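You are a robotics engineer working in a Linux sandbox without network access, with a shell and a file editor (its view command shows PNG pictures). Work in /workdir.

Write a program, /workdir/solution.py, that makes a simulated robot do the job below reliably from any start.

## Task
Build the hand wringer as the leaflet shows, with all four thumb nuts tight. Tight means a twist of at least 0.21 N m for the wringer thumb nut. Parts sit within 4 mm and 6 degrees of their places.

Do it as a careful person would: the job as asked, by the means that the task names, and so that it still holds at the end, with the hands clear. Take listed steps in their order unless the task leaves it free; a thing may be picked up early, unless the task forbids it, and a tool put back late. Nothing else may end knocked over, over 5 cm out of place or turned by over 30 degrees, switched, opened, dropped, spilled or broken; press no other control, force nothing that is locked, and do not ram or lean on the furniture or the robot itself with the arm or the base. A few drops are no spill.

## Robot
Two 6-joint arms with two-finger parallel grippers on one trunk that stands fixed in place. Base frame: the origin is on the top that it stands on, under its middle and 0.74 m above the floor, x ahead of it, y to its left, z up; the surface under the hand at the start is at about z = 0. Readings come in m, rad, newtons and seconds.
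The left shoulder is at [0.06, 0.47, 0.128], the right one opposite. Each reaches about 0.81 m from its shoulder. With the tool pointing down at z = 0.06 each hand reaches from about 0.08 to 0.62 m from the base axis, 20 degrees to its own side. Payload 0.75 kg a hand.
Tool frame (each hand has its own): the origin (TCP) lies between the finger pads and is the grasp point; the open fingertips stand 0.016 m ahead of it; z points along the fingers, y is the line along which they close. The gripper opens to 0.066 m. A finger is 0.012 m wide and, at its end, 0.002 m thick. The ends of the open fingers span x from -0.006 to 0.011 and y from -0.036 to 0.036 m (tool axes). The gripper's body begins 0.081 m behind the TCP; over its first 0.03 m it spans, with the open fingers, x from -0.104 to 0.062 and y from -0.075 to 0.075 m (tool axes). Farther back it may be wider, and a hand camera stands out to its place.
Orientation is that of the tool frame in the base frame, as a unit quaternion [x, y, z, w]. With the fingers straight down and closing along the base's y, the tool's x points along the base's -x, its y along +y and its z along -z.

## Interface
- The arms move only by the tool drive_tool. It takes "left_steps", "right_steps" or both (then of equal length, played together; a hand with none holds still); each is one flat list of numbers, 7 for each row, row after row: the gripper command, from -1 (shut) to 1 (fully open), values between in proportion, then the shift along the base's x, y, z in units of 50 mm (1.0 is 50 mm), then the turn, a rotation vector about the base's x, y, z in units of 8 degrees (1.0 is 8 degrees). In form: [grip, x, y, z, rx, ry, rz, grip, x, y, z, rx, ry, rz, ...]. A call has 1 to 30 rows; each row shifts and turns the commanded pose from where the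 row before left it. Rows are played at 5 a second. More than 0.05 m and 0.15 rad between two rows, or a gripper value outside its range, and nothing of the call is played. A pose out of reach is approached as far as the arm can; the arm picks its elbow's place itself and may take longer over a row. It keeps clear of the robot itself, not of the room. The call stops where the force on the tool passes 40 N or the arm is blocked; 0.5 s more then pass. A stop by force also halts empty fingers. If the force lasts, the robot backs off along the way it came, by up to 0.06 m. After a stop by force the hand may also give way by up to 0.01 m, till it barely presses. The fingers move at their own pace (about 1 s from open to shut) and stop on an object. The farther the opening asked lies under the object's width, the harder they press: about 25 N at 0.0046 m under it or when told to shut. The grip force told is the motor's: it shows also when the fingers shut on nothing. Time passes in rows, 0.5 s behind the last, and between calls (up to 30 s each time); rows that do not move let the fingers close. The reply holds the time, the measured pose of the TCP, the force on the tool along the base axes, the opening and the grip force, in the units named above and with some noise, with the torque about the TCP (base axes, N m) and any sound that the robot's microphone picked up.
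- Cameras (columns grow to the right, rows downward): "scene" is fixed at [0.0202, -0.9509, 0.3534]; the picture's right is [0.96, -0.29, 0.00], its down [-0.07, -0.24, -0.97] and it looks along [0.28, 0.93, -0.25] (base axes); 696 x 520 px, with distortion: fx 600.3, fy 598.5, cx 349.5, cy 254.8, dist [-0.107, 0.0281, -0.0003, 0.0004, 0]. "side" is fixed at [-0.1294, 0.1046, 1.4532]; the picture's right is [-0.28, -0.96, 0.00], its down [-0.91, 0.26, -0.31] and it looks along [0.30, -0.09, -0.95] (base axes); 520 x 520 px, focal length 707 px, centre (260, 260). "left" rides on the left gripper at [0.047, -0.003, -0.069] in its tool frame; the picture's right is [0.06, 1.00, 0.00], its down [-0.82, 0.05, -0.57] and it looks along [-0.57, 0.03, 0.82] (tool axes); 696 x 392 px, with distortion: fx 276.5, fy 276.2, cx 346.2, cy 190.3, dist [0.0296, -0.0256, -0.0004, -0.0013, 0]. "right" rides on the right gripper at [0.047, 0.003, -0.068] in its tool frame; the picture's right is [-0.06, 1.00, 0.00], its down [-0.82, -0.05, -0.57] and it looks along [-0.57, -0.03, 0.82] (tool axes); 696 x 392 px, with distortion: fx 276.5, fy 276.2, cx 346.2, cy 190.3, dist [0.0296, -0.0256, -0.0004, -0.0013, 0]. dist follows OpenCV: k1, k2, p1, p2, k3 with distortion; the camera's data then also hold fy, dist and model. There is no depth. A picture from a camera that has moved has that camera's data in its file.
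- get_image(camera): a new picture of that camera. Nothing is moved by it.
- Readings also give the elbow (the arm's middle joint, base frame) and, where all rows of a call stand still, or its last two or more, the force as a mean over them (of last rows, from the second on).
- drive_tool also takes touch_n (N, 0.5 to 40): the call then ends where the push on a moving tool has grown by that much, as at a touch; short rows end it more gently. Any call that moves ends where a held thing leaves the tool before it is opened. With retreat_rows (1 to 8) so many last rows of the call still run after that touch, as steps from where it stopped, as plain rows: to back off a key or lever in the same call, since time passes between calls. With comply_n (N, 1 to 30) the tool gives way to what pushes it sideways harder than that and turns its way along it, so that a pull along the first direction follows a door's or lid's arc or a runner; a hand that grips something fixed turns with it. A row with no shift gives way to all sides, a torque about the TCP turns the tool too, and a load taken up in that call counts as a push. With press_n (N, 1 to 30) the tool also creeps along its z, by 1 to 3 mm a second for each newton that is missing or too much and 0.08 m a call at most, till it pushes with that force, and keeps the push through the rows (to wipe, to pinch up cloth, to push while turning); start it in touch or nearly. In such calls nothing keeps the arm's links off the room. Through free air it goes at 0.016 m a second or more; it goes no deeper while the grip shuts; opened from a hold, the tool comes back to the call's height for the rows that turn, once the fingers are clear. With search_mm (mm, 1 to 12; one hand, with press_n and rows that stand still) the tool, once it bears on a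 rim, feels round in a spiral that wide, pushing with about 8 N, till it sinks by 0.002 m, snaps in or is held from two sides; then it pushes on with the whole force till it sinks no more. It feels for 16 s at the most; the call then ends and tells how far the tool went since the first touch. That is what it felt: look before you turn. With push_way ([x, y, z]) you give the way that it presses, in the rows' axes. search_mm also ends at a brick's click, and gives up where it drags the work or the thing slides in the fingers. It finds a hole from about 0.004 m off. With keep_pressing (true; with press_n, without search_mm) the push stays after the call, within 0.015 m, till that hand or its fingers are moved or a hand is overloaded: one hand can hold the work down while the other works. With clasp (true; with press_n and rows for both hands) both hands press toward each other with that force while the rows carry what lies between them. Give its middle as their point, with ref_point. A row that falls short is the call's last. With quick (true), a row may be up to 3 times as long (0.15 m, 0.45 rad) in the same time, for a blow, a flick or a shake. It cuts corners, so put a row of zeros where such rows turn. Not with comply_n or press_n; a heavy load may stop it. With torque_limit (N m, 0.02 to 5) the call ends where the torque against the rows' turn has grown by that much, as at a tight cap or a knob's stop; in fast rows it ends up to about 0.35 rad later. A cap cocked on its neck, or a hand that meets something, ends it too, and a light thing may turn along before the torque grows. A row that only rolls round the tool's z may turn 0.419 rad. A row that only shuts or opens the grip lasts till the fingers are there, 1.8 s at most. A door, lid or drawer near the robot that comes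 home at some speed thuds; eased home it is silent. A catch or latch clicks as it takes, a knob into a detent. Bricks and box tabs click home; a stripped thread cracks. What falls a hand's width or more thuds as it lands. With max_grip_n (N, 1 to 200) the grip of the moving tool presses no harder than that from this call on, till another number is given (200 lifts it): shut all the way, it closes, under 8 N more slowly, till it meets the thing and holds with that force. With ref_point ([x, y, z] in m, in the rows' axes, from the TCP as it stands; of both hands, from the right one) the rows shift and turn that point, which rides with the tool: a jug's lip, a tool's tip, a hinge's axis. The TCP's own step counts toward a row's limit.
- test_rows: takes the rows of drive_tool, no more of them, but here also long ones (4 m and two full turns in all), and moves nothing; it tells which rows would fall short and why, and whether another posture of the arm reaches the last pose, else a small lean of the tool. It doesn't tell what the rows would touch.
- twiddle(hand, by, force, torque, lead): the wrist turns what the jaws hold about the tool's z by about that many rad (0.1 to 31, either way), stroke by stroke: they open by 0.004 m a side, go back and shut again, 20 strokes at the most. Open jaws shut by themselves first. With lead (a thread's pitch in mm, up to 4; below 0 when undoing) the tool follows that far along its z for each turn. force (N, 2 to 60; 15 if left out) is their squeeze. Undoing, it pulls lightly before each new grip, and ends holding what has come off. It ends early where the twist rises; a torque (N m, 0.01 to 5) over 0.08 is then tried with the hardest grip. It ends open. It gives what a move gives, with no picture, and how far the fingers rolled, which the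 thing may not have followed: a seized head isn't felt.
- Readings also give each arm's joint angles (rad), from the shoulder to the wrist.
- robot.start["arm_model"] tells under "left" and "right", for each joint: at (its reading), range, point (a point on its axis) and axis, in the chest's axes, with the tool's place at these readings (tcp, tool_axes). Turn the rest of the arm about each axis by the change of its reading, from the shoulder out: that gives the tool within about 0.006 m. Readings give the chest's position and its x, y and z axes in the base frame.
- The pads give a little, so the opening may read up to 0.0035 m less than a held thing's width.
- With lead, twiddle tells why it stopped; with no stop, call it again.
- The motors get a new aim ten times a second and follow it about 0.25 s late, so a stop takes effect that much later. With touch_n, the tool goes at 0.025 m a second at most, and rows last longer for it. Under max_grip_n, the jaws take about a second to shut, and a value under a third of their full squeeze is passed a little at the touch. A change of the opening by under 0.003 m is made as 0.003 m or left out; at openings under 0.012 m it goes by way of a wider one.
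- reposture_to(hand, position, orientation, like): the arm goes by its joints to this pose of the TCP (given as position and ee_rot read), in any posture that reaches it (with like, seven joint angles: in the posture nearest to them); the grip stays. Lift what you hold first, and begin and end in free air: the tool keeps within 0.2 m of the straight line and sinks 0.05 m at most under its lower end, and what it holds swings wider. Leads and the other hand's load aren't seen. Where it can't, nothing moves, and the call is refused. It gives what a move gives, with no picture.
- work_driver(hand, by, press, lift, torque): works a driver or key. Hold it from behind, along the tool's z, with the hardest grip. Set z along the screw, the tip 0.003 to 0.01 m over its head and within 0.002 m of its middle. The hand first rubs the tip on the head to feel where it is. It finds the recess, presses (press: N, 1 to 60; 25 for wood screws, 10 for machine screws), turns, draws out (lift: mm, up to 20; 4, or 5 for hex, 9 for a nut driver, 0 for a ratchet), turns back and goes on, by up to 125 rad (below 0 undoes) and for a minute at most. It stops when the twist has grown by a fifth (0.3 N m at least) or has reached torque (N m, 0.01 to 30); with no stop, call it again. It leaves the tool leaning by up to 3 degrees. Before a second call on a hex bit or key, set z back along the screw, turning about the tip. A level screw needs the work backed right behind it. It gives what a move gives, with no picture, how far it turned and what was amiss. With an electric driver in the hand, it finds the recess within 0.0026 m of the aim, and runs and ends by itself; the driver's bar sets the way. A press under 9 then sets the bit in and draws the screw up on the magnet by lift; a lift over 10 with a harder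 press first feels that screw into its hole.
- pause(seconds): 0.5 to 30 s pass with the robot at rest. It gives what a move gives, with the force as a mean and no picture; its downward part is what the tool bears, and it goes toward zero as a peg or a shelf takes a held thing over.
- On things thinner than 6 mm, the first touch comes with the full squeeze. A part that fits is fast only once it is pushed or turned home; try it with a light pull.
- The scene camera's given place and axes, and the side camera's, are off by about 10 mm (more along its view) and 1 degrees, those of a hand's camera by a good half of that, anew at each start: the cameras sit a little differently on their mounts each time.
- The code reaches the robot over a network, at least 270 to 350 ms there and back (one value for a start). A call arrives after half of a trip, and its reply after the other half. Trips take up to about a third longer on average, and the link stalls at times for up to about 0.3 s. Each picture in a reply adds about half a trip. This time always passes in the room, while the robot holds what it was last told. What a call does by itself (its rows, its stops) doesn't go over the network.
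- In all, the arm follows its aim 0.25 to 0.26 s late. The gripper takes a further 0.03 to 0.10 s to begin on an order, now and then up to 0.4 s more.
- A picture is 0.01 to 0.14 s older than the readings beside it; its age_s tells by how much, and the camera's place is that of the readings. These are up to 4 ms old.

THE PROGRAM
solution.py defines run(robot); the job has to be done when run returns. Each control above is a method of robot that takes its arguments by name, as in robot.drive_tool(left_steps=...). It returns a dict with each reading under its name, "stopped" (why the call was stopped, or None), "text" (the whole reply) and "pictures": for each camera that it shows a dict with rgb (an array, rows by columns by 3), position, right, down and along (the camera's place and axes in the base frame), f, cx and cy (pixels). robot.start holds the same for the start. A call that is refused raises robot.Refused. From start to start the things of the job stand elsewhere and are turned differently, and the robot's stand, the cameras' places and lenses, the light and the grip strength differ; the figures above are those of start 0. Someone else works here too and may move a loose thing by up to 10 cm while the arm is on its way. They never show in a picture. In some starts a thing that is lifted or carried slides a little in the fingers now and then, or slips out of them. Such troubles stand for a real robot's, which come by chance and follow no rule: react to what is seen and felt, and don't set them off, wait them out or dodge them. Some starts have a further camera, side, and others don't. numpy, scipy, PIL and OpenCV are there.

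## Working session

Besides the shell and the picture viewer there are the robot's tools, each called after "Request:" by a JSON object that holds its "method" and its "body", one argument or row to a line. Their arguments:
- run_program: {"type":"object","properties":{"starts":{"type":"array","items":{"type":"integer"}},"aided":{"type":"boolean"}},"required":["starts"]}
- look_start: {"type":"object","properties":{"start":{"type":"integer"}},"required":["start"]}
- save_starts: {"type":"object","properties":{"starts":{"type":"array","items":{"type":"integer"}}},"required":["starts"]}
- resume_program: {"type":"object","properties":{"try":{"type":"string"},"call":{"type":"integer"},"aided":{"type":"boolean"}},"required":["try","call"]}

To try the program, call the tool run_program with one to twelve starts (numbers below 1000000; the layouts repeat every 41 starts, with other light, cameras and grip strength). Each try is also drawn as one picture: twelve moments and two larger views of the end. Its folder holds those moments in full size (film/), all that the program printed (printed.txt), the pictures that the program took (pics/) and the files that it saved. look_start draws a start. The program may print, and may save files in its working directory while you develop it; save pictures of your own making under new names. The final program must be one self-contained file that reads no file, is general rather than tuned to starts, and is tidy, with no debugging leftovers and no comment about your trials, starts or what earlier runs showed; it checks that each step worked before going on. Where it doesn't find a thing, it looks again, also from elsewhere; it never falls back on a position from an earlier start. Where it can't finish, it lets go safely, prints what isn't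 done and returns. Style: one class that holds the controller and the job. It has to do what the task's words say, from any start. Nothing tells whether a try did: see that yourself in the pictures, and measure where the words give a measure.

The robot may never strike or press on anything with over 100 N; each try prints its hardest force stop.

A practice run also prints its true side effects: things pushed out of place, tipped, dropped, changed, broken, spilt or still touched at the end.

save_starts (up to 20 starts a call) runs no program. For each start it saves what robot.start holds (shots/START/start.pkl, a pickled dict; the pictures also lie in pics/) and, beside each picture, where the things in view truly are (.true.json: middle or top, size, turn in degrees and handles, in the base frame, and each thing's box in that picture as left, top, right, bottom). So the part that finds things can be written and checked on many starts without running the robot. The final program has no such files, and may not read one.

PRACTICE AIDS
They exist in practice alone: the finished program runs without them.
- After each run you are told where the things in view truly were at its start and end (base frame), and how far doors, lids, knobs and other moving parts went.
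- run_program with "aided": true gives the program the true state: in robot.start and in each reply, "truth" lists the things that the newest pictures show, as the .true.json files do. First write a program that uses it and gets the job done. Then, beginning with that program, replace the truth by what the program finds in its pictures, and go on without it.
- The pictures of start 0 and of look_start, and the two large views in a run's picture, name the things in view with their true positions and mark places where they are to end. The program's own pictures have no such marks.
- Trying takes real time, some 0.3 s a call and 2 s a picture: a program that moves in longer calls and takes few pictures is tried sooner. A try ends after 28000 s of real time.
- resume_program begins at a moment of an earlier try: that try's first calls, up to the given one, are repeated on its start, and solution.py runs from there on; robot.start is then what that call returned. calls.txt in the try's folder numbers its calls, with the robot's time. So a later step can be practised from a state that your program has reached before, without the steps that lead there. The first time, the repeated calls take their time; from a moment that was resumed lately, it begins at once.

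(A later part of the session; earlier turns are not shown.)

```bash
cd /workdir && awk '/STATE rubber0/{f=1} /STATE rubber1/{f=0} f' runs/020_start26/log.txt | grep -vE '^     |examine' | sed 's/share [0-9.]* //; s/  */ /g' | cut -c1-130 | head -130
```

```text
STATE rubber0 call 303 t 742 cpu 112
 plan rubber buffer left cost 1.02 [338.8 -83.4 18.6] up [-0. -0. 1.] lean 23 w18 cpu 1.6
 grip v88l 0.83 [ 0.2 0.3 -0.1] [-0.2 0.2 -0.1] T[-6.1 1.7 0.7] t0
 grip v89l 0.82 [ 0.1 0. -0.2] [ 0.1 -0.1 0. ] T[-5.6 1.3 0.9] t1
 aim v89 [-0.2 -0.4 -0.2] [-0.1 0.1 -0.1] lean 22 off [-1.3 -0.8 -2.2]
 entry [-0.3 -0.6 0.6] [-0.3 -0.2 -0.1]
 grip v90l 0.79 [ 1.2 -0.1 -1.3] [0.3 3.1 0.1] T[-5.4 2.7 -0.6] t0
 grip v91l 0.83 [ 0.1 -0.1 -0.1] [0.8 0.5 0.3] T[-5.9 2.3 -0.4] t3
 entered True [-0.8 -1.3 -0.8] [-0.5 -0.6 -0.2] calls 4
 grip v92l 0.63 [ 1.6 -0. -7.2] [ 0.1 -0.9 0. ] T[-6.1 2. -5. ] t0
 lowered False [-0.6 -1. 5.4] [ 0.3 -0.1 0.1]
 grip v93l 0.75 [-1.4 0.2 5.2] [-0.6 0.9 -0.2] T[-6.1 2. -0.4] t1
 aim v93 [-0.7 -0.6 0.4] [0.1 0. 0.1] lean 19 off [-23.8 15.7 -6.1]
 entry [ 0.6 -0. -0.2] [0.3 0.2 0.1]
 grip v94l 0.73 [ 0.1 0.1 -0. ] [0. 0.5 0. ] T[-5.6 2.2 0.1] t1
 grip v95l 0.74 [ 0. -0.1 -0.1] [ 0.5 -0.5 0.1] T[-5.5 1.5 -0. ] t0
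 entered True [ 0.4 -1.4 -0.7] [ 0. -0.3 -0. ] calls 4
 grip v96l 0.70 [ 1.5 0. -6. ] [-0.1 -1. -0. ] T[-5.5 2. -5.2] t0
 lowered False [ 0.4 -0.9 5. ] [ 0.4 -0.1 -0.3]
 grip v97l 0.69 [-2. -0. 5.6] [-0.2 0.4 -0.1] T[-5.7 1.8 0.3] t1
 aim v97 [-0.7 -0.5 0.6] [0.1 0. 0. ] lean 19 off [-24.2 15.8 -5.8]
 entry [ 0.9 -0.7 1.4] [ 0.1 0. -0.1]
 grip v98l 0.68 [ 0.2 0.3 -0.2] [-0.3 0.7 -0.1] T[-6. 2.1 0.6] t1
 grip v99l 0.70 [ 0. -0.1 -0.1] [ 0.2 -0.2 0.1] T[-5.9 2.2 0.3] t1
 entered True [-0.3 -0.2 -0.3] [-0.1 -0.3 -0.1] calls 4
 grip v100l 0.72 [ 1.8 -0.2 -4.8] [-0.5 0.4 -0.2] T[-5.4 2.3 -4.7] t1
 lowered False [ 0.2 -1.3 4.3] [-1. 0.7 0.2]
 SETBACK the rubber buffer does not go into its place
NOTE base [0.0.0.][0.0.0.]
 plan rubber buffer left cost 0.94 [338.2 -81.7 19.7] up [0. 0. 1.] lean 23 w18 cpu 1.8
 grip v104l 0.80 [ 0.3 0.4 -0. ] [0.1 0. 0. ] T[-5.5 1.3 -0.1] t1
 grip v105l 0.83 [ 0.7 -0.1 -1.2] [-0.2 -0.2 -0.1] T[-7.2 1.2 -0.4] t1
 aim v105 [ 0.3 -0.3 0.1] [-0.2 -0.1 -0. ] lean 24 off [-0.7 2.3 -3. ]
 entry [ 0.2 -0.2 0.8] [ 0. 0.1 -0.1]
 grip v106l 0.75 [-0.1 0.2 -0. ] [ 0.3 -2.9 0.1] T[-7.3 1.2 0. ] t2
 grip v107l 0.64 [ 1.5 -0.2 -5.4] [ -0.1 -21.7 -0.1] T[-5.9 1.3 -3.2] t14
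 grip v108l 0.69 [ 0.1 0. -0.2] [-0.2 0.2 -0.2] T[-5.4 0.3 -3.1] t13
 grip v109l 0.64 [2.3 0.1 1.8] [ 0.2 -4.7 0.3] T[-5.9 1.1 -1.3] t3
 grip v110l 0.59 [ 3.6 -0. -2.6] [ 0.1 -7.4 0.1] T[-5.9 1. -2.2] t7
 grip v111l 0.61 [ 0.1 -0.1 0.1] [-0. -0.4 -0.1] T[-5.7 1.7 -2. ] t1
 grip v112l 0.60 same T[-4.9 1.4 -1.6] t1
 entered True [-1.4 0.8 3.1] [-0.2 0.1 -0.3] calls 29
 lowered False [ 0.7 -0.8 5.1] [-0.1 -0.4 -0.2]
 grip v113l 0.52 [-0.8 0. -0.6] [-0.1 -0.5 -0.2] T[-7.2 0.5 -0.5] t0
 aim v113 [-0.7 -0.2 0.6] [-0.4 -0.2 0.1] lean 61 off [0.3 1.1 1.2]
 entry [ 0.2 -0.4 0.2] [-0.1 -0. -0.1]
 grip v114l 0.57 [ 0. -0.1 -0.4] [-0.1 -0.5 -0.1] T[-6.9 1.7 -0.7] t1
 grip v115l 0.59 [ 0. -0.1 -0.1] [ 0. -0.1 0.1] T[-6.5 1.4 -0.5] t1
 entered True [ 0. 0.8 -0.5] [ 0.3 -0.2 0.2] calls 4
 lowered False [ 0.2 -0.1 4.6] [-0.3 -0.8 0.1]
 grip v116l 0.58 [-0.2 0.2 -0.1] [-0.1 -0.1 -0.1] T[-6.3 1. -1.2] t1
 aim v116 [-0.3 -0.3 0.6] [-0.4 -0.1 0. ] lean 62 off [0.5 0.6 0.8]
 entry [-0.6 -0.5 0.1] [ 0.4 -0.1 0. ]
 grip v117l 0.58 [ 0. -0. -0.1] [ 0. -0.1 0.1] T[-6.1 1. -0.7] t1
 grip v118l 0.60 [ 0.1 -0. 0. ] [ 0. -1.2 0.1] T[-6.2 1. -1.4] t1
 entered True [ 0.5 -0.6 0.4] [-0. 1.1 0.1] calls 4
 lowered False [ 0. -1. 27.9] [-0.2 -0.8 0.1]
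 SETBACK the rubber buffer does not go into its place
NOTE base [0.0.0.][0.0.0.]
 plan rubber buffer left cost 3.11 [348.5 -88.9 17.9] up [-0.86 0.5 -0. ] lean 45 w18 cpu 1.3
 grip v122l 0.59 [-0.4 0.3 -0.6] [ 0.1 -5.9 -0.1] T[-5.5 1.7 -0.9] t90
 grip v123l 0.61 [-0.1 0.1 0. ] [ 0.2 0.2 -0.2] T[-5.1 0.2 0.5] t174
 aim v123 [-0.7 0.6 -1. ] [-0.1 -0. 0.1] lean 39 off [-28.7 -50.4 1.2]
 entry [-0.3 -0.9 -0.7] [ 0. 0.2 -0.4]
 grip v124l 0.71 [ 0.6 -0.1 -1.5] [-0.3 2.6 0.3] T[-4.1 0.3 -0.4] t175
 grip v125l 0.70 [ 0. -0. -0.] [-0.1 0.2 0.1] T[-3.6 0.1 0.5] t177
 entered True [-1.6 -1. 2.1] [-0.1 0.2 -0.1] calls 4
 grip v126l 0.00 same T[-4. 1. 0.9] t180
 SETBACK the rubber buffer is not in the fingers as it should be
 plan rubber buffer left cost 3.17 [346.9 -88.1 18.4] up [-0.87 0.5 -0. ] lean 45 w18 cpu 1.1
 grip v129l 0.57 [-0.3 0.3 -0.7] [ 0.1 -5.8 -0.1] T[-5.3 1.3 -1.8] t90
 grip v130l 0.65 [-0. 0. 0.1] [ 0.1 -0.8 -0.1] T[-6. 0.3 1.1] t174
 aim v130 [-0.4 0.7 -0.9] [-0.2 -0.1 0.1] lean 38 off [ 0.2 0.4 -4.6]
 entry [-0.3 -0.2 -0.7] [-0.3 -0.2 -0.4]
 grip v131l 0.57 [-3.3 0. -0.9] [-0.1 -1.9 0.1] T[-5.9 3.6 1.6] t178
 grip v132l 0.64 [ 1.3 0. -1.9] [-0.1 1.1 0.1] T[-6.3 0.5 1.6] t178
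 grip v133l 0.58 [ 0.2 0.1 -7. ] [-0.3 -4.7 0.3] T[-5.9 -2.4 -0.9] t180
 grip v134l 0.60 [-0.1 0.1 0. ] [-0.1 -0.1 0.1] T[-6.5 -2.8 -0.4] t180
 grip v135l 0.59 [-3.8 -0.4 -1.6] [ 0.3 16.2 -0.4] T[-6. -1.6 0.4] t162
 grip v136l 0.59 [-0. 0. -0.2] [ 0.1 -0.3 -0.1] T[-6.5 -1. 0.1] t161
 grip v137l 0.50 [-2.5 0.4 -4.4] [ 0.1 0.3 -0.1] T[-6.4 -5. -0.3] t164
 grip v138l 0.63 [-0.1 0.4 -0.2] [ 0.1 0.8 -0.1] T[-6.4 -4.9 -0.9] t163
 grip v139l 0.45 [ 1.1 -0.8 -2.2] [-0.1 0.9 0.2] T[-6.3 -9.2 0. ] t151
 !! #531 stopped in row 5 (left hand): the held thing left the tool; the commanded pose is now the measured one []
 SETBACK the left arm was stopped: stopped in row 5 (left hand): the held thing left the tool; the commanded pose is now the measu
NOTE base [0.0.0.][0.0.0.]
 plan rubber buffer left cost 3.04 [326.8 -75.5 19. ] up [-0.87 0.49 -0.07] lean 41 w18 cpu 1.5
 grip v143l 0.81 [-0.2 0.4 0.2] [ 0.1 -0.5 0.1] T[-4.4 0.5 0.5] t90
 grip v144l 0.80 [-0.1 -0. 0.2] [ 0. -0.3 0. ] T[-6.2 1.2 0.2] t179
 aim v144 [-0.6 -0.5 1.3] [-0.4 -0. -0.1] lean 46 off [ 7.3 -13.6 -0.6]
 entry [ 0.1 0.4 -0.6] [-0.1 -0.1 -0.3]
 grip v145l 0.77 [ 0. -0. -0.2] [ 0.1 -4.4 0.1] T[-6.1 1.5 1.3] t178
 grip v146l 0.71 [ 1.1 -0.1 -2.6] [-0.1 1.6 -0.1] T[-5.4 1. -2.1] t178
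 grip v147l 0.72 same T[-6. 0.5 -2.1] t180
 entered True [0.6 0.1 1.4] [-0.2 -0. -0. ] calls 11
 grip v148l 0.75 [ 0.2 -0. -1.3] [ 0.1 -0.4 0.1] T[-5.6 0.8 -2.2] t179
 lowered True [-0.8 -0.2 1.1] [-0.2 0.1 -0.2]
 inplace v149 True 0.85 [-0.6 -0. 0.7] [ 0.1 0.1 -0. ] T[-6.9 -0.4 0.2] t180
```

```bash
cd /workdir && show(){ awk "/STATE $2/{f=1} /STATE $3/{f=0} f" runs/020_start$1/log.txt | grep -vE '^     |examine|entry' | sed 's/share [0-9.]* //; s/  */ /g' | cut -c1-110; }; show 24 rubber3 yoke0; echo; show 27 rubber1 rubber2 | head -40
```

```text
STATE rubber3 call 593 t 1308 cpu 148
 found rubber buffer [ 529.8 -368.2 17.7] up [ 1. 0. -0.]
 plan rubber buffer right cost 6.17 [ 529.8 -368.2 17.7] up [ 1. 0. -0.] lean 0 w18 cpu 2.1
 SETBACK the fingers did not close on the rubber buffer as they should
 !! #608 stopped in row 2 (right hand): the held thing left the tool; the commanded pose is now the measured o
 SETBACK the right arm was stopped: stopped in row 2 (right hand): the held thing left the tool; the commanded
NOTE base [0.0.0.][0.0.0.]
 found rubber buffer [ 530. -369.8 17.8] up [ 1. -0. -0.]
 plan rubber buffer right cost 7.02 [ 530. -369.8 17.8] up [ 1. -0. -0.] lean 15 w18 cpu 2.7
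 SETBACK the fingers did not close on the rubber buffer as they should
 !! #629 stopped in row 2 (right hand): the held thing left the tool; the commanded pose is now the measured o
 SETBACK the right arm was stopped: stopped in row 2 (right hand): the held thing left the tool; the commanded
NOTE base [0.0.0.][0.0.0.]
 found rubber buffer [ 529.7 -369.4 17.8] up [ 1. -0. -0.]
 plan rubber buffer right cost 7.00 [ 529.7 -369.4 17.8] up [ 1. -0. -0.] lean 0 w18 cpu 2.1
 grip v166r 0.71 [-3.6 0. 11.3] [ 0. 3.4 -0.3] T[0.2 4.9 1. ] t89
 relay to [276.1 -93.6 17.8] up [1. 0. 0.] lean 3
 grip v167r 0.72 [-0.1 0. 0.2] [-0. -0.1 -0.1] T[-3.1 3.9 0.2] t90
 plan rubber buffer left cost 5.11 [275.5 -94.1 17.7] up [ 1. -0. 0.] lean 45 w18 cpu 3.0
 SETBACK the rubber buffer lies otherwise than it seemed
 plan rubber buffer right cost 6.44 [276.6 -92.9 15.7] up [ 1. -0. -0.] lean 0 w18 cpu 1.7
 grip v171r 0.62 [ 0.8 -0.2 -0.2] [ 0. -3. -0.2] T[-2.4 4.7 -1. ] t90
 relay to [236.4 -3.4 17.8] up [1. 0. 0.] lean 4
 grip v172r 0.65 [0. 0.1 0. ] [ 0. 0.1 -0.1] T[-3.1 4.7 -1. ] t88
 plan rubber buffer left cost 3.06 [235.5 -3.4 17.8] up [ 1. 0. -0.06] lean 42 w18 cpu 0.2
 grip v175l 0.65 [0.4 0.2 0.3] [ 0.1 0.1 -0.1] T[-3.5 3.6 -0.3] t90
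 grip v176l 0.57 [ 0.2 -0.2 0. ] [-0.1 -1. 0.1] T[-2.2 3.4 1. ] t3
 aim v176 [-0.5 1.3 -0.5] [-0. -0.1 -0. ] lean 44 off [-2.9 -0.7 -0.5]
 grip v177l 0.66 [ 0.1 0.3 -0.2] [ 0.2 -0.4 -0.2] T[-2.5 3.9 1.1] t3
 grip v178l 0.67 [ 0. 0. -0.2] [-0. -0.4 0. ] T[-2.9 3.6 0.6] t3
 grip v179l 0.67 [ 0. 0. -0.1] [-0. -0.3 0. ] T[-2.1 3.3 1.3] t4
 grip v180l 0.65 [ 0. -0. -0.1] [-0.2 -0. 0.2] T[-1.9 3. 0.7] t4
 entered False [-1.1 1.7 9.9] [-1. -0.5 0.3] calls 29
 lowered False [-1.1 1.7 49.5] [-1. -0.5 0.3]
 grip v181l 0.65 [ 0. 0. -0.1] [ 0. 0.4 -0. ] T[-2.6 2.8 0.3] t6
 aim v181 [-0.2 1.2 -0.9] [-0. -0.1 0. ] lean 44 off [-0.4 -0.4 -0.6]
 grip v182l 0.66 [ 0. 0. -0.1] [ 0.1 0.5 -0.1] T[-2.9 2.6 0.5] t5
 grip v183l 0.68 [ 0.1 0. -0.1] [ 0.1 0.4 -0. ] T[-2. 3.4 1.3] t5
 entered True [0.1 0. 1.2] [0.1 0.5 0.1] calls 4
 lowered False [ 0. 0.3 28.7] [-0.6 -0. 0.3]
 grip v184l 0.67 [ 0.1 0. -0.1] [ 0.1 -0.8 -0.1] T[-2.5 2.9 0.4] t2
 aim v184 [-0.4 1. -0.9] [ 0. -0.1 -0. ] lean 44 off [-0.6 -0.3 -3.8]
 grip v185l 0.64 [-0. -0. -0.] [-0.2 0.9 0.2] T[-2.4 2.8 0.8] t5
 grip v186l 0.69 same T[-2.5 3.1 0.5] t4
 grip v187l 0.66 [ 0. -0. -0.1] [ 0. 0.7 -0. ] T[-1.8 3.5 0.9] t3
 grip v188l 0.63 same T[-2.1 2.2 0.7] t3
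 grip v189l 0.65 [-0. 0. -0.] [ 0.3 -0.5 -0.3] T[-2.9 2.4 0.8] t3
 entered True [ 0. 0.1 -1.4] [-0.4 0.2 0.2] calls 17
 grip v190l 0.60 [-0.6 -0.2 -0.7] [-0.2 -3.3 0.2] T[-3. 2.7 0.6] t1
 lowered True [ 0.1 -0.2 0.5] [-2.3 -2.7 -0.1]
 inplace v191 True 0.94 [-0.5 -0.1 -0.2] [ 0. -0. -0.] T[-3.1 4.5 0.2] t0

STATE rubber1 call 349 t 892 cpu 157
 plan rubber buffer right cost 2.17 [ 451. -402.4 18.9] up [ 0. -0. 1.] lean 45 w18 cpu 2.3
 grip v107r 0.81 [-0.1 -0. -0.4] [-0. -0.3 -0. ] T[1.5 4.2 0.2] t0
 grip v108r 0.84 [ 0. 0. -0.1] [ 0. -0.1 0. ] T[-4.9 1.3 1.4] t1
 aim v108 [-0.6 -0.3 -1.1] [-0.1 -0.3 0.2] lean 46 off [ 6.6 17. 5.1]
 grip v109r 0.74 [ 1.2 0.1 -2.4] [-0.2 -0.8 -0.2] T[-4.2 1.8 -0.5] t1
 grip v110r 0.74 [ 0.1 -0.2 0. ] [0.5 0.7 0.5] T[-4.4 2. -0.5] t1
 entered True [ 0.5 -1.2 -0.9] [0.7 0.1 0. ] calls 4
 grip v111r 0.75 [ 1.3 0.1 -2. ] [-0. -0.7 -0. ] T[-5.1 3. -2.9] t1
 lowered False [ 0.3 -1.2 4.2] [-0.4 -0.3 0. ]
 grip v112r 0.70 [0.5 0.1 0.7] [-0.2 0.7 -0.2] T[-4.6 2.1 -3.4] t1
 aim v112 [-0.7 -0.3 -0.3] [ 0. -0.2 0.2] lean 46 off [ 7.4 14.2 -3.1]
 grip v113r 0.74 [-0. 0. 0.3] [-0. -0.4 -0. ] T[-4.3 2.6 -3.6] t1
 grip v114r 0.68 [ 3.5 -0. -1.3] [ 0. -28.7 -0.1] T[-4.6 2.9 -1.4] t27
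 grip v115r 0.68 [0.1 0. 0.2] [ 0. -0.7 0. ] T[-4.3 2. -0.9] t28
 grip v116r 0.66 [ 0.2 -0. 0.1] [-0. 1.8 -0. ] T[-5.3 3.6 -0.5] t5
 grip v117r 0.65 [0.2 0. 0.2] [-0. 1.1 -0. ] T[-4.9 3.5 -1. ] t4
 entered True [ 0. -2.8 4.8] [ 1.5 -0.8 -0.2] calls 19
 lowered False [-0.1 -1.8 4.7] [ 0.7 -0.3 0.3]
 grip v118r 0.66 [-0.6 -0. -0.1] [ 0. -0.7 0.1] T[-4.7 5.1 -2.6] t0
 aim v118 [ 0.1 0.1 -0.6] [-0. -0. 0.] lean 73 off [ 0.4 -1.9 -1.7]
 grip v119r 0.69 [ 0.6 -0.1 3.1] [-0. -7.3 -0.2] T[-4.8 2.7 0.2] t6
 grip v120r 0.70 [ 1.9 -0. 0. ] [ 0. -1. 0.2] T[-5. 3.1 -0.3] t2
 SETBACK a straight way is out of the right arm's reach
 plan rubber buffer right cost 2.35 [ 517.4 -290.4 19. ] up [-0. -0. 1.] lean 45 w18 cpu 1.9
 grip v123r 0.88 [ 0.5 0. -2.2] [0. 2.1 0. ] T[-0.9 2.7 -2.4] t1
 grip v124r 0.85 same T[-4.4 1.1 1.3] t0
 aim v124 [-0.5 -0.1 -1.9] [-0.1 -0.2 0. ] lean 44 off [-2.8 1.2 2.3]
 grip v125r 0.77 [ 0.9 -0. -1.7] [ 0.3 -0.4 0.3] T[-3.8 2.2 0.1] t1
 grip v126r 0.70 [ 0.1 -0. -0.1] [0.1 0.5 0.1] T[-4.8 2.4 0.4] t1
 entered True [-0.1 0.1 -2.8] [ 0.1 -0.2 -0.1] calls 4
 grip v127r 0.63 [-0.3 0.2 2.1] [-0.2 1.3 -0.2] T[-7.5 1.7 4.1] t0
 lowered True [2.6 0.8 0. ] [ 0.6 -2.1 -0.1]
 inplace v128 True 0.77 [ 0. -0.7 0.3] [-0.1 0.2 -0. ] T[-5.2 0.3 0.2] t0
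```

```bash
cd /workdir && cat src/k_find.py
```

```text
# ---------------------------------------------------------------- finding things in pictures

SURE, DOUBTFUL = 0.64, 0.5


def tints_of(rgb):
    """Redness, yellowness and lightness, as logarithms."""
    red, green, blue = np.moveaxis(np.log(rgb + 6), -1, 0)
    return np.stack([red - green, green - blue, green], -1)


def mat_tints(views, station):
    grid = carry(station, [(x, y, 0) for x in np.arange(-0.22, 0.09, 0.01) for y in np.arange(-0.4, 0.4, 0.01)])
    seen = [(view, project(view, grid)) for view in views]
    return np.median(np.concatenate([tints_of(sample(view.rgb, pixels[falls_on(view.usable, pixels)]))
                                     for view, pixels in seen]), axis=0)


def likeness_of(view, colour):
    """How much each pixel looks like one of the parts' colours, judged against the mat as this camera shows it."""
    if not hasattr(view, 'colours'):
        red, yellow, light = np.moveaxis(tints_of(view.rgb) - view.arm.mat.astype(np.float32), -1, 0)
        scarlet, brass = ramp(red - 0.3 * yellow, 0.3, 0.5), ramp(yellow - red, 0.16, 0.34)
        shade = cv2.blur(np.dstack([light * view.usable, view.usable]), (int(view.focal[0] * 0.4),) * 2)
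        bright = ramp(light - shade[..., 0] / (shade[..., 1] + 1e-3), 0.03, 0.25)
        brown = ramp(red - 0.6 * yellow, 0.05, 0.11) * (1 - scarlet)
        glaring = ramp(view.rgb[..., 0], 222, 238) * ramp(red, -0.04, 0)
        view.colours = {'red': scarlet, 'brown': brown, 'green': ramp(-red, 0.15, 0.3),
                        'brass': np.maximum(brass, ramp(view.rgb[..., 1], 238, 250)) * ramp(red, -0.3, -0.15),
                        'tan': np.maximum(ramp(red, 0.04, 0.11), glaring) * (1 - scarlet) * (1 - brass) * (1 - 0.8 * brown),
                        'cream': bright * ramp(-red, -0.09, -0.04) * ramp(red, -0.2, -0.13),
                        'white': ramp(-yellow, 0.02, 0.08) * ramp(light, -0.9, -0.3)}
        view.colours['cream and red'] = np.maximum(view.colours['cream'], scarlet)
    return view.colours[colour] * view.usable


def search_station(view, pose, reach):
    likeness = likeness_of(view, 'green')
    for slide, yaws in ((reach, (-10, -5, 0, 5, 10)), (0.02, (-2, 0, 2))):
        pose, score = max((match_shape(view, STATION, frame(pose[:3, 3], yawed(yaw) @ pose[:3, :3]), likeness, slide)
                           for yaw in yaws), key=lambda each: each[1])
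    return pose, score


def fit_station(view, pose, covers=()):
    """The best of several fits, since the base's many parallel edges can catch a single one."""
    belief, scatter = firmness(20, 4), np.random.default_rng(0).normal(0, [4 * MM] * 3 + [0.02] * 3, (6, 6))
    best = max((fit_pose(view, STATION, pose, belief, covers, reach) for reach in (5, 16)), key=lambda fit: fit.support)
    for step in scatter:
        best = max(best, fit_pose(view, STATION, nudged(best.pose, step), belief, covers, 8), key=lambda fit: fit.support)
    return best


def fit_standing(view, shape, pose, covers):
    """The fit of a shape that has slid about on the mat, from many starts round a pose and round the best match of colour."""
    steps = [np.r_[x, y, 0, 0, 0, np.radians(yaw)] for x, y, yaw in product(*[np.arange(-6, 7) * 4 * MM] * 2, np.arange(-9, 10, 1.5))]
    starts = [start for rough in (pose, search_station(view, pose, 0.1)[0])
              for start in likeliest(view, shape, np.array([nudged(rough, step) for step in steps]), rough, covers, 3)]
    return max((fit_pose(view, shape, start, firmness((6, 6, 1.5), (0.25, 0.25, 2)), covers, 8) for start in starts),
               key=lambda fit: fit.support)


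def grounded(station, shape, pose):
    """The pose raised or lowered till the shape rests on the table, the mat or the rollers' cradles."""
    x, y, z = carry(inverse(station) @ pose, probes_of(shape)).T
    floor = np.where((x > MAT.low[0]) & (x < MAT.high[0]) & (abs(y) < MAT.high[1]), 0, -MAT_TOP)
    floor[(abs(abs(x + 0.14) - 0.04) < 0.015) & (abs(abs(y - 0.29) - 0.096) < 0.003)] = CRADLE_SEAT
    return shifted(pose, Z * (floor - z).max())


def covers_of(view, things, pose, radius):
    """Those things that may hide something of this size at this pose."""
    def spread(centre, size):
        return np.degrees(np.arcsin(min(1, size / np.linalg.norm(centre - eye))))

    eye, found = view.pose[:3, 3], []
    for each in things:
        centre, size = carry(each.pose, (each.shape.low + each.shape.high) / 2), radius_of(each.shape)
        if angle_between(centre - eye, pose[:3, 3] - eye) < spread(centre, size) + spread(pose[:3, 3], radius):
            found.append(each)
    return found


def rated(view, kind, fit):
    """The fit with a rating of how well edges and colour bear it out."""
    def likeness_within(shape, colour):
        inner = (silhouette(view, shape, fit.pose) > 0) & view.usable
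        outer = (cv2.dilate(inner.view(np.uint8), np.ones((7, 7))) > inner) & view.usable
        return [likeness_of(view, colour)[area].sum() / max(area.sum(), 20) for area in (inner, outer)]

    within, around = likeness_within(kind.shape, kind.colour)
    marked = min(within, likeness_within(*kind.mark)[0]) if kind.mark else within
    fit.rating = (fit.support + 0.15 * (within - around)) * min(1, 2.5 * marked) * min(1, 0.45 + fit.share)
    return fit


def fit_lying(view, kind, station, pose, covers, reach=6):
    """Fits a part that rests on the ground; it counts as level unless a slight slant fits clearly better."""
    for width in (reach, 3.5):
        fit = fit_pose(view, kind.shape, pose, firmness((15, 15, 1.5), (12, 12, 20)), covers, width,
                       grounded(station, kind.shape, pose))
        pose = fit.pose
    ups = kind.rest_ups @ pose[:3, :3].T
    up = ups[ups[:, 2].argmax()]
    if angle_between(up, Z) < 10:
        pose = grounded(station, kind.shape, frame(pose[:3, 3], swing(up, Z) @ pose[:3, :3]))
        level = fit_pose(view, kind.shape, pose, firmness((15, 15, 1), (0.15, 0.15, 20)), covers, 5)
        fit = level if level.support > fit.support - 0.06 else fit
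    return rated(view, kind, fit)


def search_part(view, kind, station, spot, reach, things):
    """The best fit of a kind of part within reach of a spot, however it lies.

    Beside the mat, where the wood has the colour of some parts, the edges alone get a second go."""
    def matches(picture, poses, slide, trust):
        likeness = trust * likeness_of(picture, kind.colour)
        found = [match_shape(picture, kind.shape, grounded(station, kind.shape, pose), likeness, slide) for pose in poses]
        return [pose for pose, _ in sorted(found, key=lambda each: -each[1])]

    radius, rough, fits = radius_of(kind.shape), view, []
    while radius * rough.focal[0] > 45 * np.linalg.norm(spot - view.pose[:3, 3]):
        rough = halved(rough)
    covers, place = covers_of(view, things, frame(spot), radius + reach), carry(inverse(station), spot)
    is_well_on_mat = np.all((place > MAT.low + radius)[:2] & (place < MAT.high - radius)[:2])
    for trust in (1, 0):
        for pose in matches(rough, frame(spot, kind.attitudes), reach, trust)[:4]:
            pose = matches(view, [frame(pose[:3, 3], yawed(yaw) @ pose[:3, :3]) for yaw in (-5, 0, 5)], 0.008, trust)[0]
            fits.append(fit_lying(view, kind, station, pose, covers))
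        best = max(fits, key=lambda fit: fit.rating)
        if best.rating > SURE or is_well_on_mat:
            break
    return best


def rating_in_all(views, kind, station, pose, things):
    """The mean rating of a pose over the views that show the most of it, from nearest by."""
    def shown(view):
        return visible_edges(view, kind.shape, pose).share ** 2 / np.linalg.norm(view.pose[:3, 3] - pose[:3, 3])

    views = sorted(views, key=shown)[-3:]
    fits = [fit_lying(view, kind, station, pose, covers_of(view, things, pose, radius_of(kind.shape)), 4) for view in views]
    return np.average([fit.rating for fit in fits], weights=[(shown(view) * fit.share) ** 2 + 1e-9 for view, fit in zip(views, fits)])


def hunting_ground(view, kind, station, things, near):
    """Where a view shows the table, free of known things, and how much each spot there hints at a kind of part."""
    small = halved(view)
    ground = point_at_height(small, np.dstack(np.indices(small.usable.shape)[::-1]), 0.02)
    x, y, _ = np.moveaxis(carry(inverse(station), ground), -1, 0)
    distance = np.linalg.norm(ground - view.pose[:3, 3], axis=-1)
    free = small.usable & (x > -0.36) & (x < 0.25) & (abs(y) < 0.58) & (distance < 0.42)
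    for each in things:
        free &= cv2.dilate(silhouette(small, each.shape, each.pose), np.ones((5, 5))) == 0
    field = cv2.pyrDown(edge_field(view)) * free[..., None]
    layers = np.dstack([field, np.linalg.norm(field, axis=-1), likeness_of(small, kind.colour) * free])
    size = int(min(radius_of(kind.shape), 0.07) * small.focal[0] / view.pose[2, 3]) | 1
    layers = cv2.blur(cv2.blur(layers, (size, size)), (size, size))
    varied = np.maximum(layers[..., 2] - 0.85 * np.linalg.norm(layers[..., :2], axis=-1), 0)
    favour = 1 - distance + (0 if near is None else 2 * np.exp(-np.sum((ground - near)[..., :2] ** 2, axis=-1) / 0.05 ** 2))
    return Record(view=view, ground=ground, hints=layers[..., 3] * np.sqrt(varied) * favour * free)


def hunt(views, kind, station, things, count, near=None):
    """Fits of up to so many parts of a kind that the views show besides the known things."""
    grounds, fits = [hunting_ground(view, kind, station, things, near) for view in views], []
    radius = radius_of(kind.shape)
    for attempt in range(2 * count + len(views) + 2):
        best = max(grounds, key=lambda each: each.hints.max())
        if best.hints.max() < 0.04 or sum(fit.rating > SURE for fit in fits) >= count:
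            break
        spot = best.ground.reshape(-1, 3)[best.hints.argmax()]
        if attempt < 2 and near is not None and np.linalg.norm(spot - near) < radius:
            fit = search_part(best.view, kind, station, near, 0.02, things)
        else:
            fit = search_part(best.view, kind, station, spot, 0.7 * radius + 0.005, things)
        best.hints *= np.linalg.norm(best.ground - spot, axis=-1) > 0.7 * min(radius, 0.06)
        if fit.rating > DOUBTFUL:
            fit.rating = rating_in_all(views, kind, station, fit.pose, things)
        if fit.rating > DOUBTFUL:
            rivals = [each for each in fits if overlap(kind.shape, fit.pose, each.pose)]
            if all(fit.rating > each.rating for each in rivals):
                fits = [each for each in fits if all(each is not rival for rival in rivals)] + [fit]
            for each in grounds if fit.rating > SURE else [best]:
                each.hints *= cv2.dilate(silhouette(halved(each.view), kind.shape, fit.pose), np.ones((5, 5))) == 0
    return sorted(fits, key=lambda fit: -fit.rating)[:count]


def overlap(shape, pose, other):
    return np.mean(distance_to(shape, carry(inverse(other) @ pose, probes_of(shape))) < 1 * MM) > 0.1


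def aligned(kind, pose, reference):
    """Of the poses that look the same, the one nearest to a reference."""
    variants = pose @ kind.symmetries
    pose = variants[np.einsum('nij,ij->n', variants[:, :3, :3], reference[:3, :3]).argmax()]
    if kind.spin is None:
        return pose
    return frame(pose[:3, 3], swing(reference[:3, :3] @ kind.spin, pose[:3, :3] @ kind.spin) @ reference[:3, :3])


def flattening(view, point, share):
    """A view that shows what lies at a point flattened by a share between the fingers, which close across the picture."""
    scale = 1 - share * np.array([1, -0.15])
    return Record(**{**vars(view), 'focal': view.focal * scale, 'centre': view.centre + (1 - scale) * (project(view, point) - view.centre)})


def fit_held(view, kind, tool, held, covers):
    """Fits a part in the fingers. The farther it would have slid or swung on the pads, the better it has to fit."""
    radius, pads, believed = radius_of(kind.shape), carry(tool, PAD), tool @ held
    view = flattening(view, believed[:3, 3], kind.squash)
    swings = np.linspace(-0.45, 0.45, 2 * int(max(0.45 * radius / (2 * MM), 4)) + 1)
    steps = np.arange(-5, 6) * 2 * MM
    slides = np.array(list(product([0] if kind.ledge else steps, [0], steps))) @ tool[:3, :3].T
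    swung = np.array([frame(pads, turn(tool[:3, 1] * angle)) @ shifted(believed, -pads) for angle in swings])
    starts = likeliest(view, kind.shape, shifted(swung[:, None], slides).reshape(-1, 4, 4), believed, covers, 3)
    near, wide = (firmness((0.1 if kind.ledge else slide, 0.7, slide), np.array([1.5, swing, 1.5]) * min(1, 0.04 / radius), tool[:3, :3])
                  for slide, swing in ((0.5, 1.5), (2.5, 6)))
    fits = [fit_pose(view, kind.shape, believed, near, covers, 5)]
    fits += [fit_pose(view, kind.shape, start, wide, covers, 8) for start in (believed, *starts)]

    def merit(fit):
        slid, swung = gap_between(believed, fit.pose)
        return fit.support - 0.05 * (fit is not fits[0]) - 6 * slid - 0.002 * swung

    return max(fits, key=merit)
```

```bash
cd /workdir && show(){ awk "/STATE $2/{f=1} /STATE $3/{f=0} f" runs/020_start$1/log.txt | grep -vE '^     |examine|entry' | sed 's/share [0-9.]* //; s/  */ /g' | cut -c1-110; }; show 24 rubber2 rubber3 | head -24; echo; show 24 rubber0 rubber1 | head -40
```

```text
STATE rubber2 call 444 t 1031 cpu 138
 plan rubber buffer right cost 0.74 [ 205.9 -315.7 18.6] up [ 0. -0. 1.] lean 15 w18 cpu 0.7
 grip v116r 0.84 [-0.3 -0.1 -0.1] [-0.6 -0.1 -0.2] T[-1.1 3.4 0.1] t1
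 grip v117r 0.88 [ 0.1 0. -0.1] [-0.2 -0.1 -0.1] T[-2.9 4.1 1.6] t1
 aim v117 [ 0.2 0.3 -0.5] [ 0.1 -0.1 0.2] lean 16 off [-15.2 1.6 1. ]
 grip v118r 0.45 [-0.4 -0.2 -0.1] [-0. 0.3 -0. ] T[-2.9 4. 2.4] t5
 grip v119r 0.56 [-1.2 0.2 2. ] [-0.6 -0.2 -0.2] T[-2. 4.1 4.4] t6
 grip v120r 0.54 [-0.1 0.1 0. ] [-0.6 -0.4 -0.1] T[-2. 4.2 4.8] t6
 grip v121r 0.51 [-0. -0.2 0.1] [-0.8 -0.9 -0.2] T[-2.1 3.4 4.6] t5
 grip v122r 0.58 [0. 0. 0.1] [-0.3 -0.1 -0.1] T[-1.9 3.4 4.8] t6
 grip v123r 0.42 [-0. -0.2 -0.1] [-0. 0.6 -0. ] T[-0.5 3.4 7.5] t30
 entered True [ 4.1 -0.1 5.6] [ 0.6 -1.7 -0.2] calls 26
 grip v124r 0.39 [0. 0. 0.] [ 0.4 -0. 0.1] T[ 9.1 2.3 32.8] t90
 SETBACK the rubber buffer is not in the fingers as it should be
 plan rubber buffer right cost 3.29 [ 201.9 -324. 17.5] up [0.69 0.72 0. ] lean 45 w18 cpu 0.1
 grip v127r 0.61 [ 0.1 0. -0.1] [ 0.1 -2.8 -0.1] T[-0.3 3.4 -0.6] t90
 grip v128r 0.60 [-0.1 0.1 -0.2] [-0.2 0.4 0.2] T[-3.4 5. 0.5] t177
 aim v128 [-0.4 -0.8 -0.9] [0.1 0.1 0. ] lean 43 off [-29.7 28.5 3.1]
 grip v129r 0.56 [-6.6 0.1 9.7] [-0.8 13. 0.7] T[-16.2 4.8 7.1] t178
 grip v130r 0.66 [ 3.4 -0.3 -14.7] [ 0.6 -27.2 0. ] T[-3.8 5.6 -0. ] t151
 grip v131r 0.67 [ 0.1 -0. -0.2] [ 0.2 0.1 -0.1] T[-3.4 5.2 0.7] t152
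 grip v132r 0.64 [ 0.2 0. -0. ] [ 0.1 0.7 -0. ] T[-3.3 4.3 1.3] t179
 grip v133r 0.66 [ 0.1 -0. -0.1] [ 0.1 0.3 -0.1] T[-2.9 4.7 1.1] t178
 entered True [1.3 0.7 2.4] [-0.3 0.4 -0.2] calls 14

STATE rubber0 call 279 t 680 cpu 106
 plan rubber buffer right cost 4.95 [ 361.7 -355. 18.7] up [ 0. -0. 1.] lean 45 w18 cpu 2.6
 grip v80r 0.72 [-0.2 -0.2 -0.2] [-0.6 -0.7 0.6] T[-0.7 4. -0.8] t1
 grip v81r 0.71 [0. 0.1 0. ] [ 0.4 -0.2 -0.4] T[-4.7 4.7 0.7] t3
 SETBACK the base of the wringer does not show where it was
NOTE base [0.0.0.][0.0.0.]
 plan rubber buffer right cost 3.80 [ 239.5 -412.8 18.8] up [ 0. -0. 1.] lean 0 w18 cpu 5.8
 grip v85r 0.72 [ 0. -0.1 0.3] [0.6 0.7 0. ] T[-0.8 2.5 0.8] t1
 relay to [236.4 -3.4 18.8] up [0. 0. 1.] lean 1
 grip v86r 0.73 [-0.1 -0. 0.3] [0.4 0.5 0. ] T[-4.3 2.9 1.5] t0
 plan rubber buffer left cost 0.76 [235.8 -5.7 18.9] up [-0. 0. 1.] lean 15 w18 cpu 3.0
 grip v89l 0.80 [0.1 0.3 0.4] [-0.5 0.5 -0.1] T[-3.1 2.9 0.7] t0
 grip v90l 0.79 [-0.1 0. 0.2] [-0.1 0.1 -0. ] T[-3.5 4.8 -0.3] t1
 aim v90 [-0.3 -0.9 0.9] [ 0.1 -0.2 -0. ] lean 15 off [-1.5 13.1 1.9]
 grip v91l 0.65 [ 1.1 -0. -2.3] [ 0.5 -2.6 0.2] T[-3.7 4.6 -2. ] t1
 grip v92l 0.65 [ 0. -0.1 -0.1] [-0.3 -0.3 -0.1] T[-4.1 5.4 -2.2] t2
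 grip v93l 0.67 [ 0.1 0.2 -0.6] [ 0.6 -5. 0.2] T[-4.1 4.8 -2.3] t3
 grip v94l 0.61 [ 1.6 -0.3 -2.8] [ 0.7 -12.4 0.2] T[-3.9 4.9 -2.2] t10
 grip v95l 0.60 [0.1 0. 0. ] [0.1 0.1 0.1] T[-3.9 4. -2. ] t2
 grip v96l 0.57 same T[-4. 4.5 -2. ] t2
 entered True [0.2 1.1 2.7] [-0.4 -0.3 0.5] calls 29
 lowered False [ 0.5 -0.4 5. ] [-0.5 -0.4 0.3]
 grip v97l 0.71 [ 0. 0.4 -0.1] [-0.4 -0.4 -0.3] T[-3.1 4.3 -2.7] t1
 aim v97 [ 0.1 -0.3 -1.3] [ 0. 0. -0.2] lean 35 off [-0.8 1.6 -0.7]
 grip v98l 0.36 [0.2 0.2 0.1] [0.1 0.6 0.1] T[-1.6 5.5 5.8] t10
 SETBACK the rubber buffer is not in the fingers as it should be
 plan rubber buffer left cost 0.78 [235.5 -6.9 18.7] up [0. 0. 1.] lean 15 w18 cpu 2.9
 grip v101l 0.78 [-0.5 0.3 0.1] [-0.1 -1. -0. ] T[-2.6 2.5 0.5] t0
 grip v102l 0.86 [-0.2 0. 0.2] [ 0.1 -0. 0. ] T[-4.4 4.2 -0.6] t1
 aim v102 [ 0.6 -0.3 -0.5] [-0. 0.1 -0.1] lean 16 off [-14.5 5.6 1.1]
 grip v103l 0.70 [ 0.7 0. -1.1] [ 0.1 -1.1 0. ] T[-4.4 4.3 -1.3] t2
 grip v104l 0.70 [-0.1 -0.1 -0.1] [ 0.3 -0.5 0.1] T[-5.1 4.3 -1.7] t1
 entered True [0.8 1. 0.8] [ 0.4 0.4 -0.2] calls 4
 grip v105l 0.62 [-4. 0.3 4. ] [0.3 6.9 0.2] T[-3.1 3.3 6. ] t0
 lowered True [-1.2 -0.1 -5.3] [-1.9 -7.1 -0.4]
 inplace v106 True 0.77 [-0.1 -0.1 0.6] [ 0.3 -0.3 -0. ] T[-3.8 2.9 0.2] t0
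```

```bash
cd /workdir && python zoom.py 70 2.6 020_24:117-124 && echo ok
```

```text
ok
```

View /tmp/o.png

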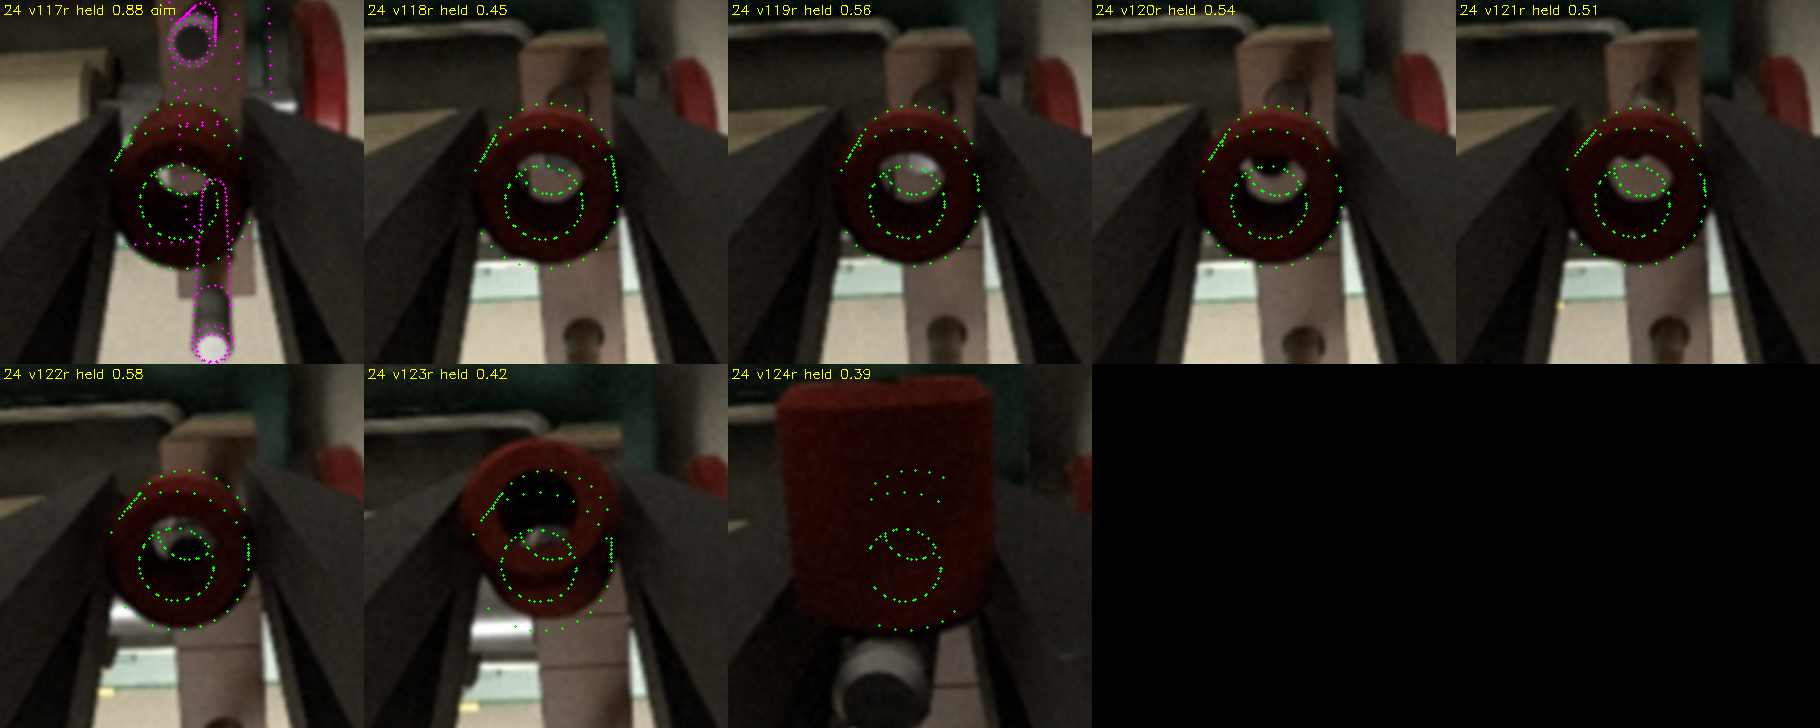

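```bash
cd /workdir && show(){ awk "/STATE $2/{f=1} /STATE $3/{f=0} f" runs/020_start$1/log.txt | grep -vE '^     |examine|entry' | sed 's/share [0-9.]* //; s/  */ /g' | cut -c1-110; }; show 24 rubber2 rubber3 | tail -n +25; echo; show 12 rubber3 yoke0 | head -22; echo;  show 27 rubber3 yoke0 | head -16; echo; show 26 rubber2 rubber3 | head -12
```

```text
 grip v134r 0.24 [ -6.2 0.2 -10.9] [ 0.2 -25.8 0.1] T[ -3.2 4.7 -11. ] t178
 SETBACK the rubber buffer is not in the fingers as it should be
 plan rubber buffer right cost 2.98 [ 207.9 -317.7 18.6] up [ 0.69 0.72 -0.06] lean 42 w18 cpu 0.3
 grip v137r 0.72 [ 1.5 -0.2 -3.1] [-0.1 -2.6 0.1] T[-2. 2.8 -3.2] t90
 grip v138r 0.65 [-0.4 0.1 -0.1] [ 0.2 -1.8 -0.1] T[-5. 6.5 -0.4] t177
 aim v138 [ 0.9 -0.6 -0.4] [ 0.1 -0.2 -0.1] lean 40 off [-5. 14.7 4.8]
 grip v139r 0.69 [ 0.2 0.2 -0.1] [-0.1 -0.2 0.1] T[-5. 6.4 -0.6] t175
 grip v140r 0.75 [ 0. 0. -0.2] [-0. 0.1 0. ] T[-4.4 6.4 -1.2] t175
 grip v141r 0.71 [ 0.1 0. -0. ] [-0.3 0.3 0.3] T[-4.8 6.5 -0.7] t175
 grip v142r 0.70 [-0. 0. -0.1] [-0. -0. 0.] T[-3.8 7.1 -1. ] t175
 entered True [-0.3 -1.9 -0.9] [ 0.2 -0.1 -0.2] calls 15
 lowered False [ 0.5 -1.6 28.8] [0.9 0.1 0. ]
 grip v143r 0.68 [-1. -0.1 1.3] [-0.1 1.5 0. ] T[-4. 5.4 0.7] t176
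 aim v143 [ 0.8 -0.7 -0.5] [ 0.1 -0.1 -0.1] lean 42 off [-7.2 16.5 0. ]
 grip v144r 0.61 [-0.4 0.1 -0.2] [-0. 1.8 0. ] T[-3. 5. 1.3] t179
 grip v145r 0.67 [-0. 0.2 0.1] [-0.1 0.8 0.1] T[-2.7 4.9 1.2] t178
 entered True [-0.2 0.4 -1.1] [-0.7 -0.2 -0.1] calls 4
 grip v146r 0.64 [-1.8 -0.3 -0.7] [ 0.1 -4.3 0. ] T[-2.1 3.6 0.9] t178
 lowered True [-0.8 1.7 0.7] [3.9 2.1 0.4]
 inplace v148 True 0.76 [ 0.1 -0.1 0.5] [-0.4 -0.2 0. ] T[-3. 4.7 0.2] t180

STATE rubber3 call 346 t 814 cpu 99
 plan rubber buffer right cost 6.85 [ 539.1 -324.4 8.6] up [ 1. -0. 0.] lean 0 w18 cpu 1.7
 grip v97r 0.67 [-0.3 0.1 0.4] [-0. -0.8 -0.1] T[-7.2 -4.5 -0.2] t90
 relay to [ 237.2 -208.1 17.8] up [ 1. 0. -0.] lean 1
 grip v98r 0.71 [-0.3 -0. 0.3] [-0. -0.5 -0. ] T[-4.5 -0.2 -0.1] t89
 plan rubber buffer right cost 3.11 [ 236.9 -208.8 17.7] up [ 1. -0. -0.] lean 45 w18 cpu 0.6
 grip v101r 0.66 [ 1.3 0.2 -3.6] [ 0.5 1.4 -0.5] T[-4.5 0.1 -4.6] t91
 grip v102r 0.57 [0. 0.1 0. ] [-0.5 0.1 0.5] T[ 1. -3.2 0.3] t176
 aim v102 [-0.4 -0.1 -0.8] [ 0. 0.1 -0.1] lean 47 off [14.7 25.1 0.2]
 grip v103r 0.53 [-5.2 -0.2 2.9] [-0.1 -1.4 0.1] T[-5.7 -2.8 -0. ] t170
 grip v104r 0.52 [-0.5 -0.2 -0.5] [-0.3 -0. 0.3] T[-5.7 -3.3 -0.8] t170
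 grip v105r 0.49 [ 0.9 -0.1 -2.6] [ 0.3 -1. -0.3] T[-4.4 -2.4 -0.1] t176
 grip v106r 0.43 [-0. -0.2 0. ] [ 0.1 -0. -0.1] T[-4.1 -2.3 -0.1] t175
 grip v107r 0.45 [-0. -0.1 0.1] [-0.3 0. 0.3] T[-4.6 -2. 0.7] t175
 entered True [1.8 0.2 0.7] [ 0.3 -0.2 0.3] calls 20
 lowered False [ 1.5 0. 29.3] [ 0.3 -0.8 -0.3]
 grip v108r 0.66 [ 3.2 0.3 -3.3] [ 0.5 0. -0.5] T[ 0.7 -2.9 -0.4] t176
 aim v108 [ 2.6 -0.1 -1.5] [0. 0.2 0.1] lean 44 off [11. 1.1 -1. ]
 grip v109r 0.68 [-0.6 0.2 -1. ] [ 0.1 -0.5 -0.1] T[ 0.7 -2.5 -0.2] t171
 grip v110r 0.55 [-0.6 -0.1 -0.4] [-0.6 -0. 0.5] T[ 1.1 -2.8 -0.9] t166
 grip v111r 0.39 [-0.2 0.4 -0.1] [ 0.1 0.2 -0.1] T[ 1.5 -3. -0.1] t158
 SETBACK the rubber buffer is not in the fingers as it should be

STATE rubber3 call 490 t 1196 cpu 173
 plan rubber buffer right cost 3.03 [ 449.9 -419.9 18.4] up [0.26 0.97 0. ] lean 45 w18 cpu 0.4
 grip v137r 0.58 [-0.6 0. 0.7] [-0.2 -3.5 0.2] T[ 2.1 3.7 -0.5] t90
 grip v138r 0.59 [-0. -0. 0.1] [-0. -0.4 0. ] T[-2. 2.2 2. ] t171
 aim v138 [-0.2 -0.1 0. ] [-0.1 -0.1 0. ] lean 41 off [12.8 28.8 1.5]
 grip v139r 0.62 [ 2.2 0.3 -9.3] [ 0.3 11.2 -0.3] T[ 4.7 1.6 -0.1] t177
 grip v140r 0.54 [-0. 0.1 -0.1] [ 0.1 -0.6 -0.1] T[ 5. 1.7 -1. ] t177
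 grip v141r 0.54 [-4.2 0.2 1.2] [ 0.4 -1.5 -0.5] T[2.3 2. 0. ] t170
 grip v142r 0.65 [ 0.6 -0.2 -0.9] [-0. -0.9 0. ] T[ 4. 2.2 -0.6] t167
 grip v143r 0.58 [-0.3 0.1 -0.2] [ 0.2 0. -0.2] T[ 3.3 1.7 -0.1] t168
 grip v144r 0.53 [-0.2 0.1 -0.3] [-0. -0.1 0. ] T[ 3.9 1.1 -0.1] t166
 entered False [-1.1 0.9 7.5] [ 0.1 -1. 0. ] calls 28
 lowered False [-1.1 0.9 47.1] [ 0.1 -1. 0. ]
 grip v145r 0.59 [ 1.4 0. -3.6] [ 0.1 -0.9 -0.2] T[ 8.1 2. -1.1] t160
 aim v145 [ 0.1 0.2 -0.4] [-0. 0.1 -0.1] lean 48 off [ 9.9 -0.9 0.7]
 grip v146r 0.46 [0.4 0.1 0.3] [-0. -0. 0.1] T[ 8.2 1.9 -1. ] t143

STATE rubber2 call 597 t 1349 cpu 150
 plan rubber buffer right cost 2.77 [ 356.6 -450.9 9.7] up [ 0.99 -0. -0.14] lean 37 w18 cpu 0.7
 grip v158r 0.63 [-0.2 0.2 -0.3] [ 0.2 -0.7 -0.1] T[-4.7 1.7 -2. ] t90
 grip v159r 0.62 [-0. 0. -0.1] [ 0.3 -0.6 -0.3] T[-5.1 1.1 -0.6] t176
 aim v159 [-0.4 0.1 0.2] [ 0. -0.1 -0.1] lean 43 off [-29.5 53.3 0.1]
 grip v160r 0.68 [ 0.7 -0.2 -1. ] [-0.6 -0.6 0.5] T[-4.4 0.9 -0.7] t176
 grip v161r 0.65 same T[-4.6 1.5 -0.5] t175
 entered True [-0.7 -0.3 -2.1] [-0.1 0.4 -0.1] calls 4
 grip v162r 0.00 same T[-4.8 1.5 0.3] t180
 SETBACK the rubber buffer is not in the fingers as it should be
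 plan rubber buffer right cost 2.86 [ 431.1 -453.7 10.5] up [ 1. -0. -0.09] lean 40 w18 cpu 0.8
 grip v165r 0.90 [0. 0.2 0.1] [-0.1 -0.4 -0.1] T[-4.1 0.1 -0.7] t90
```

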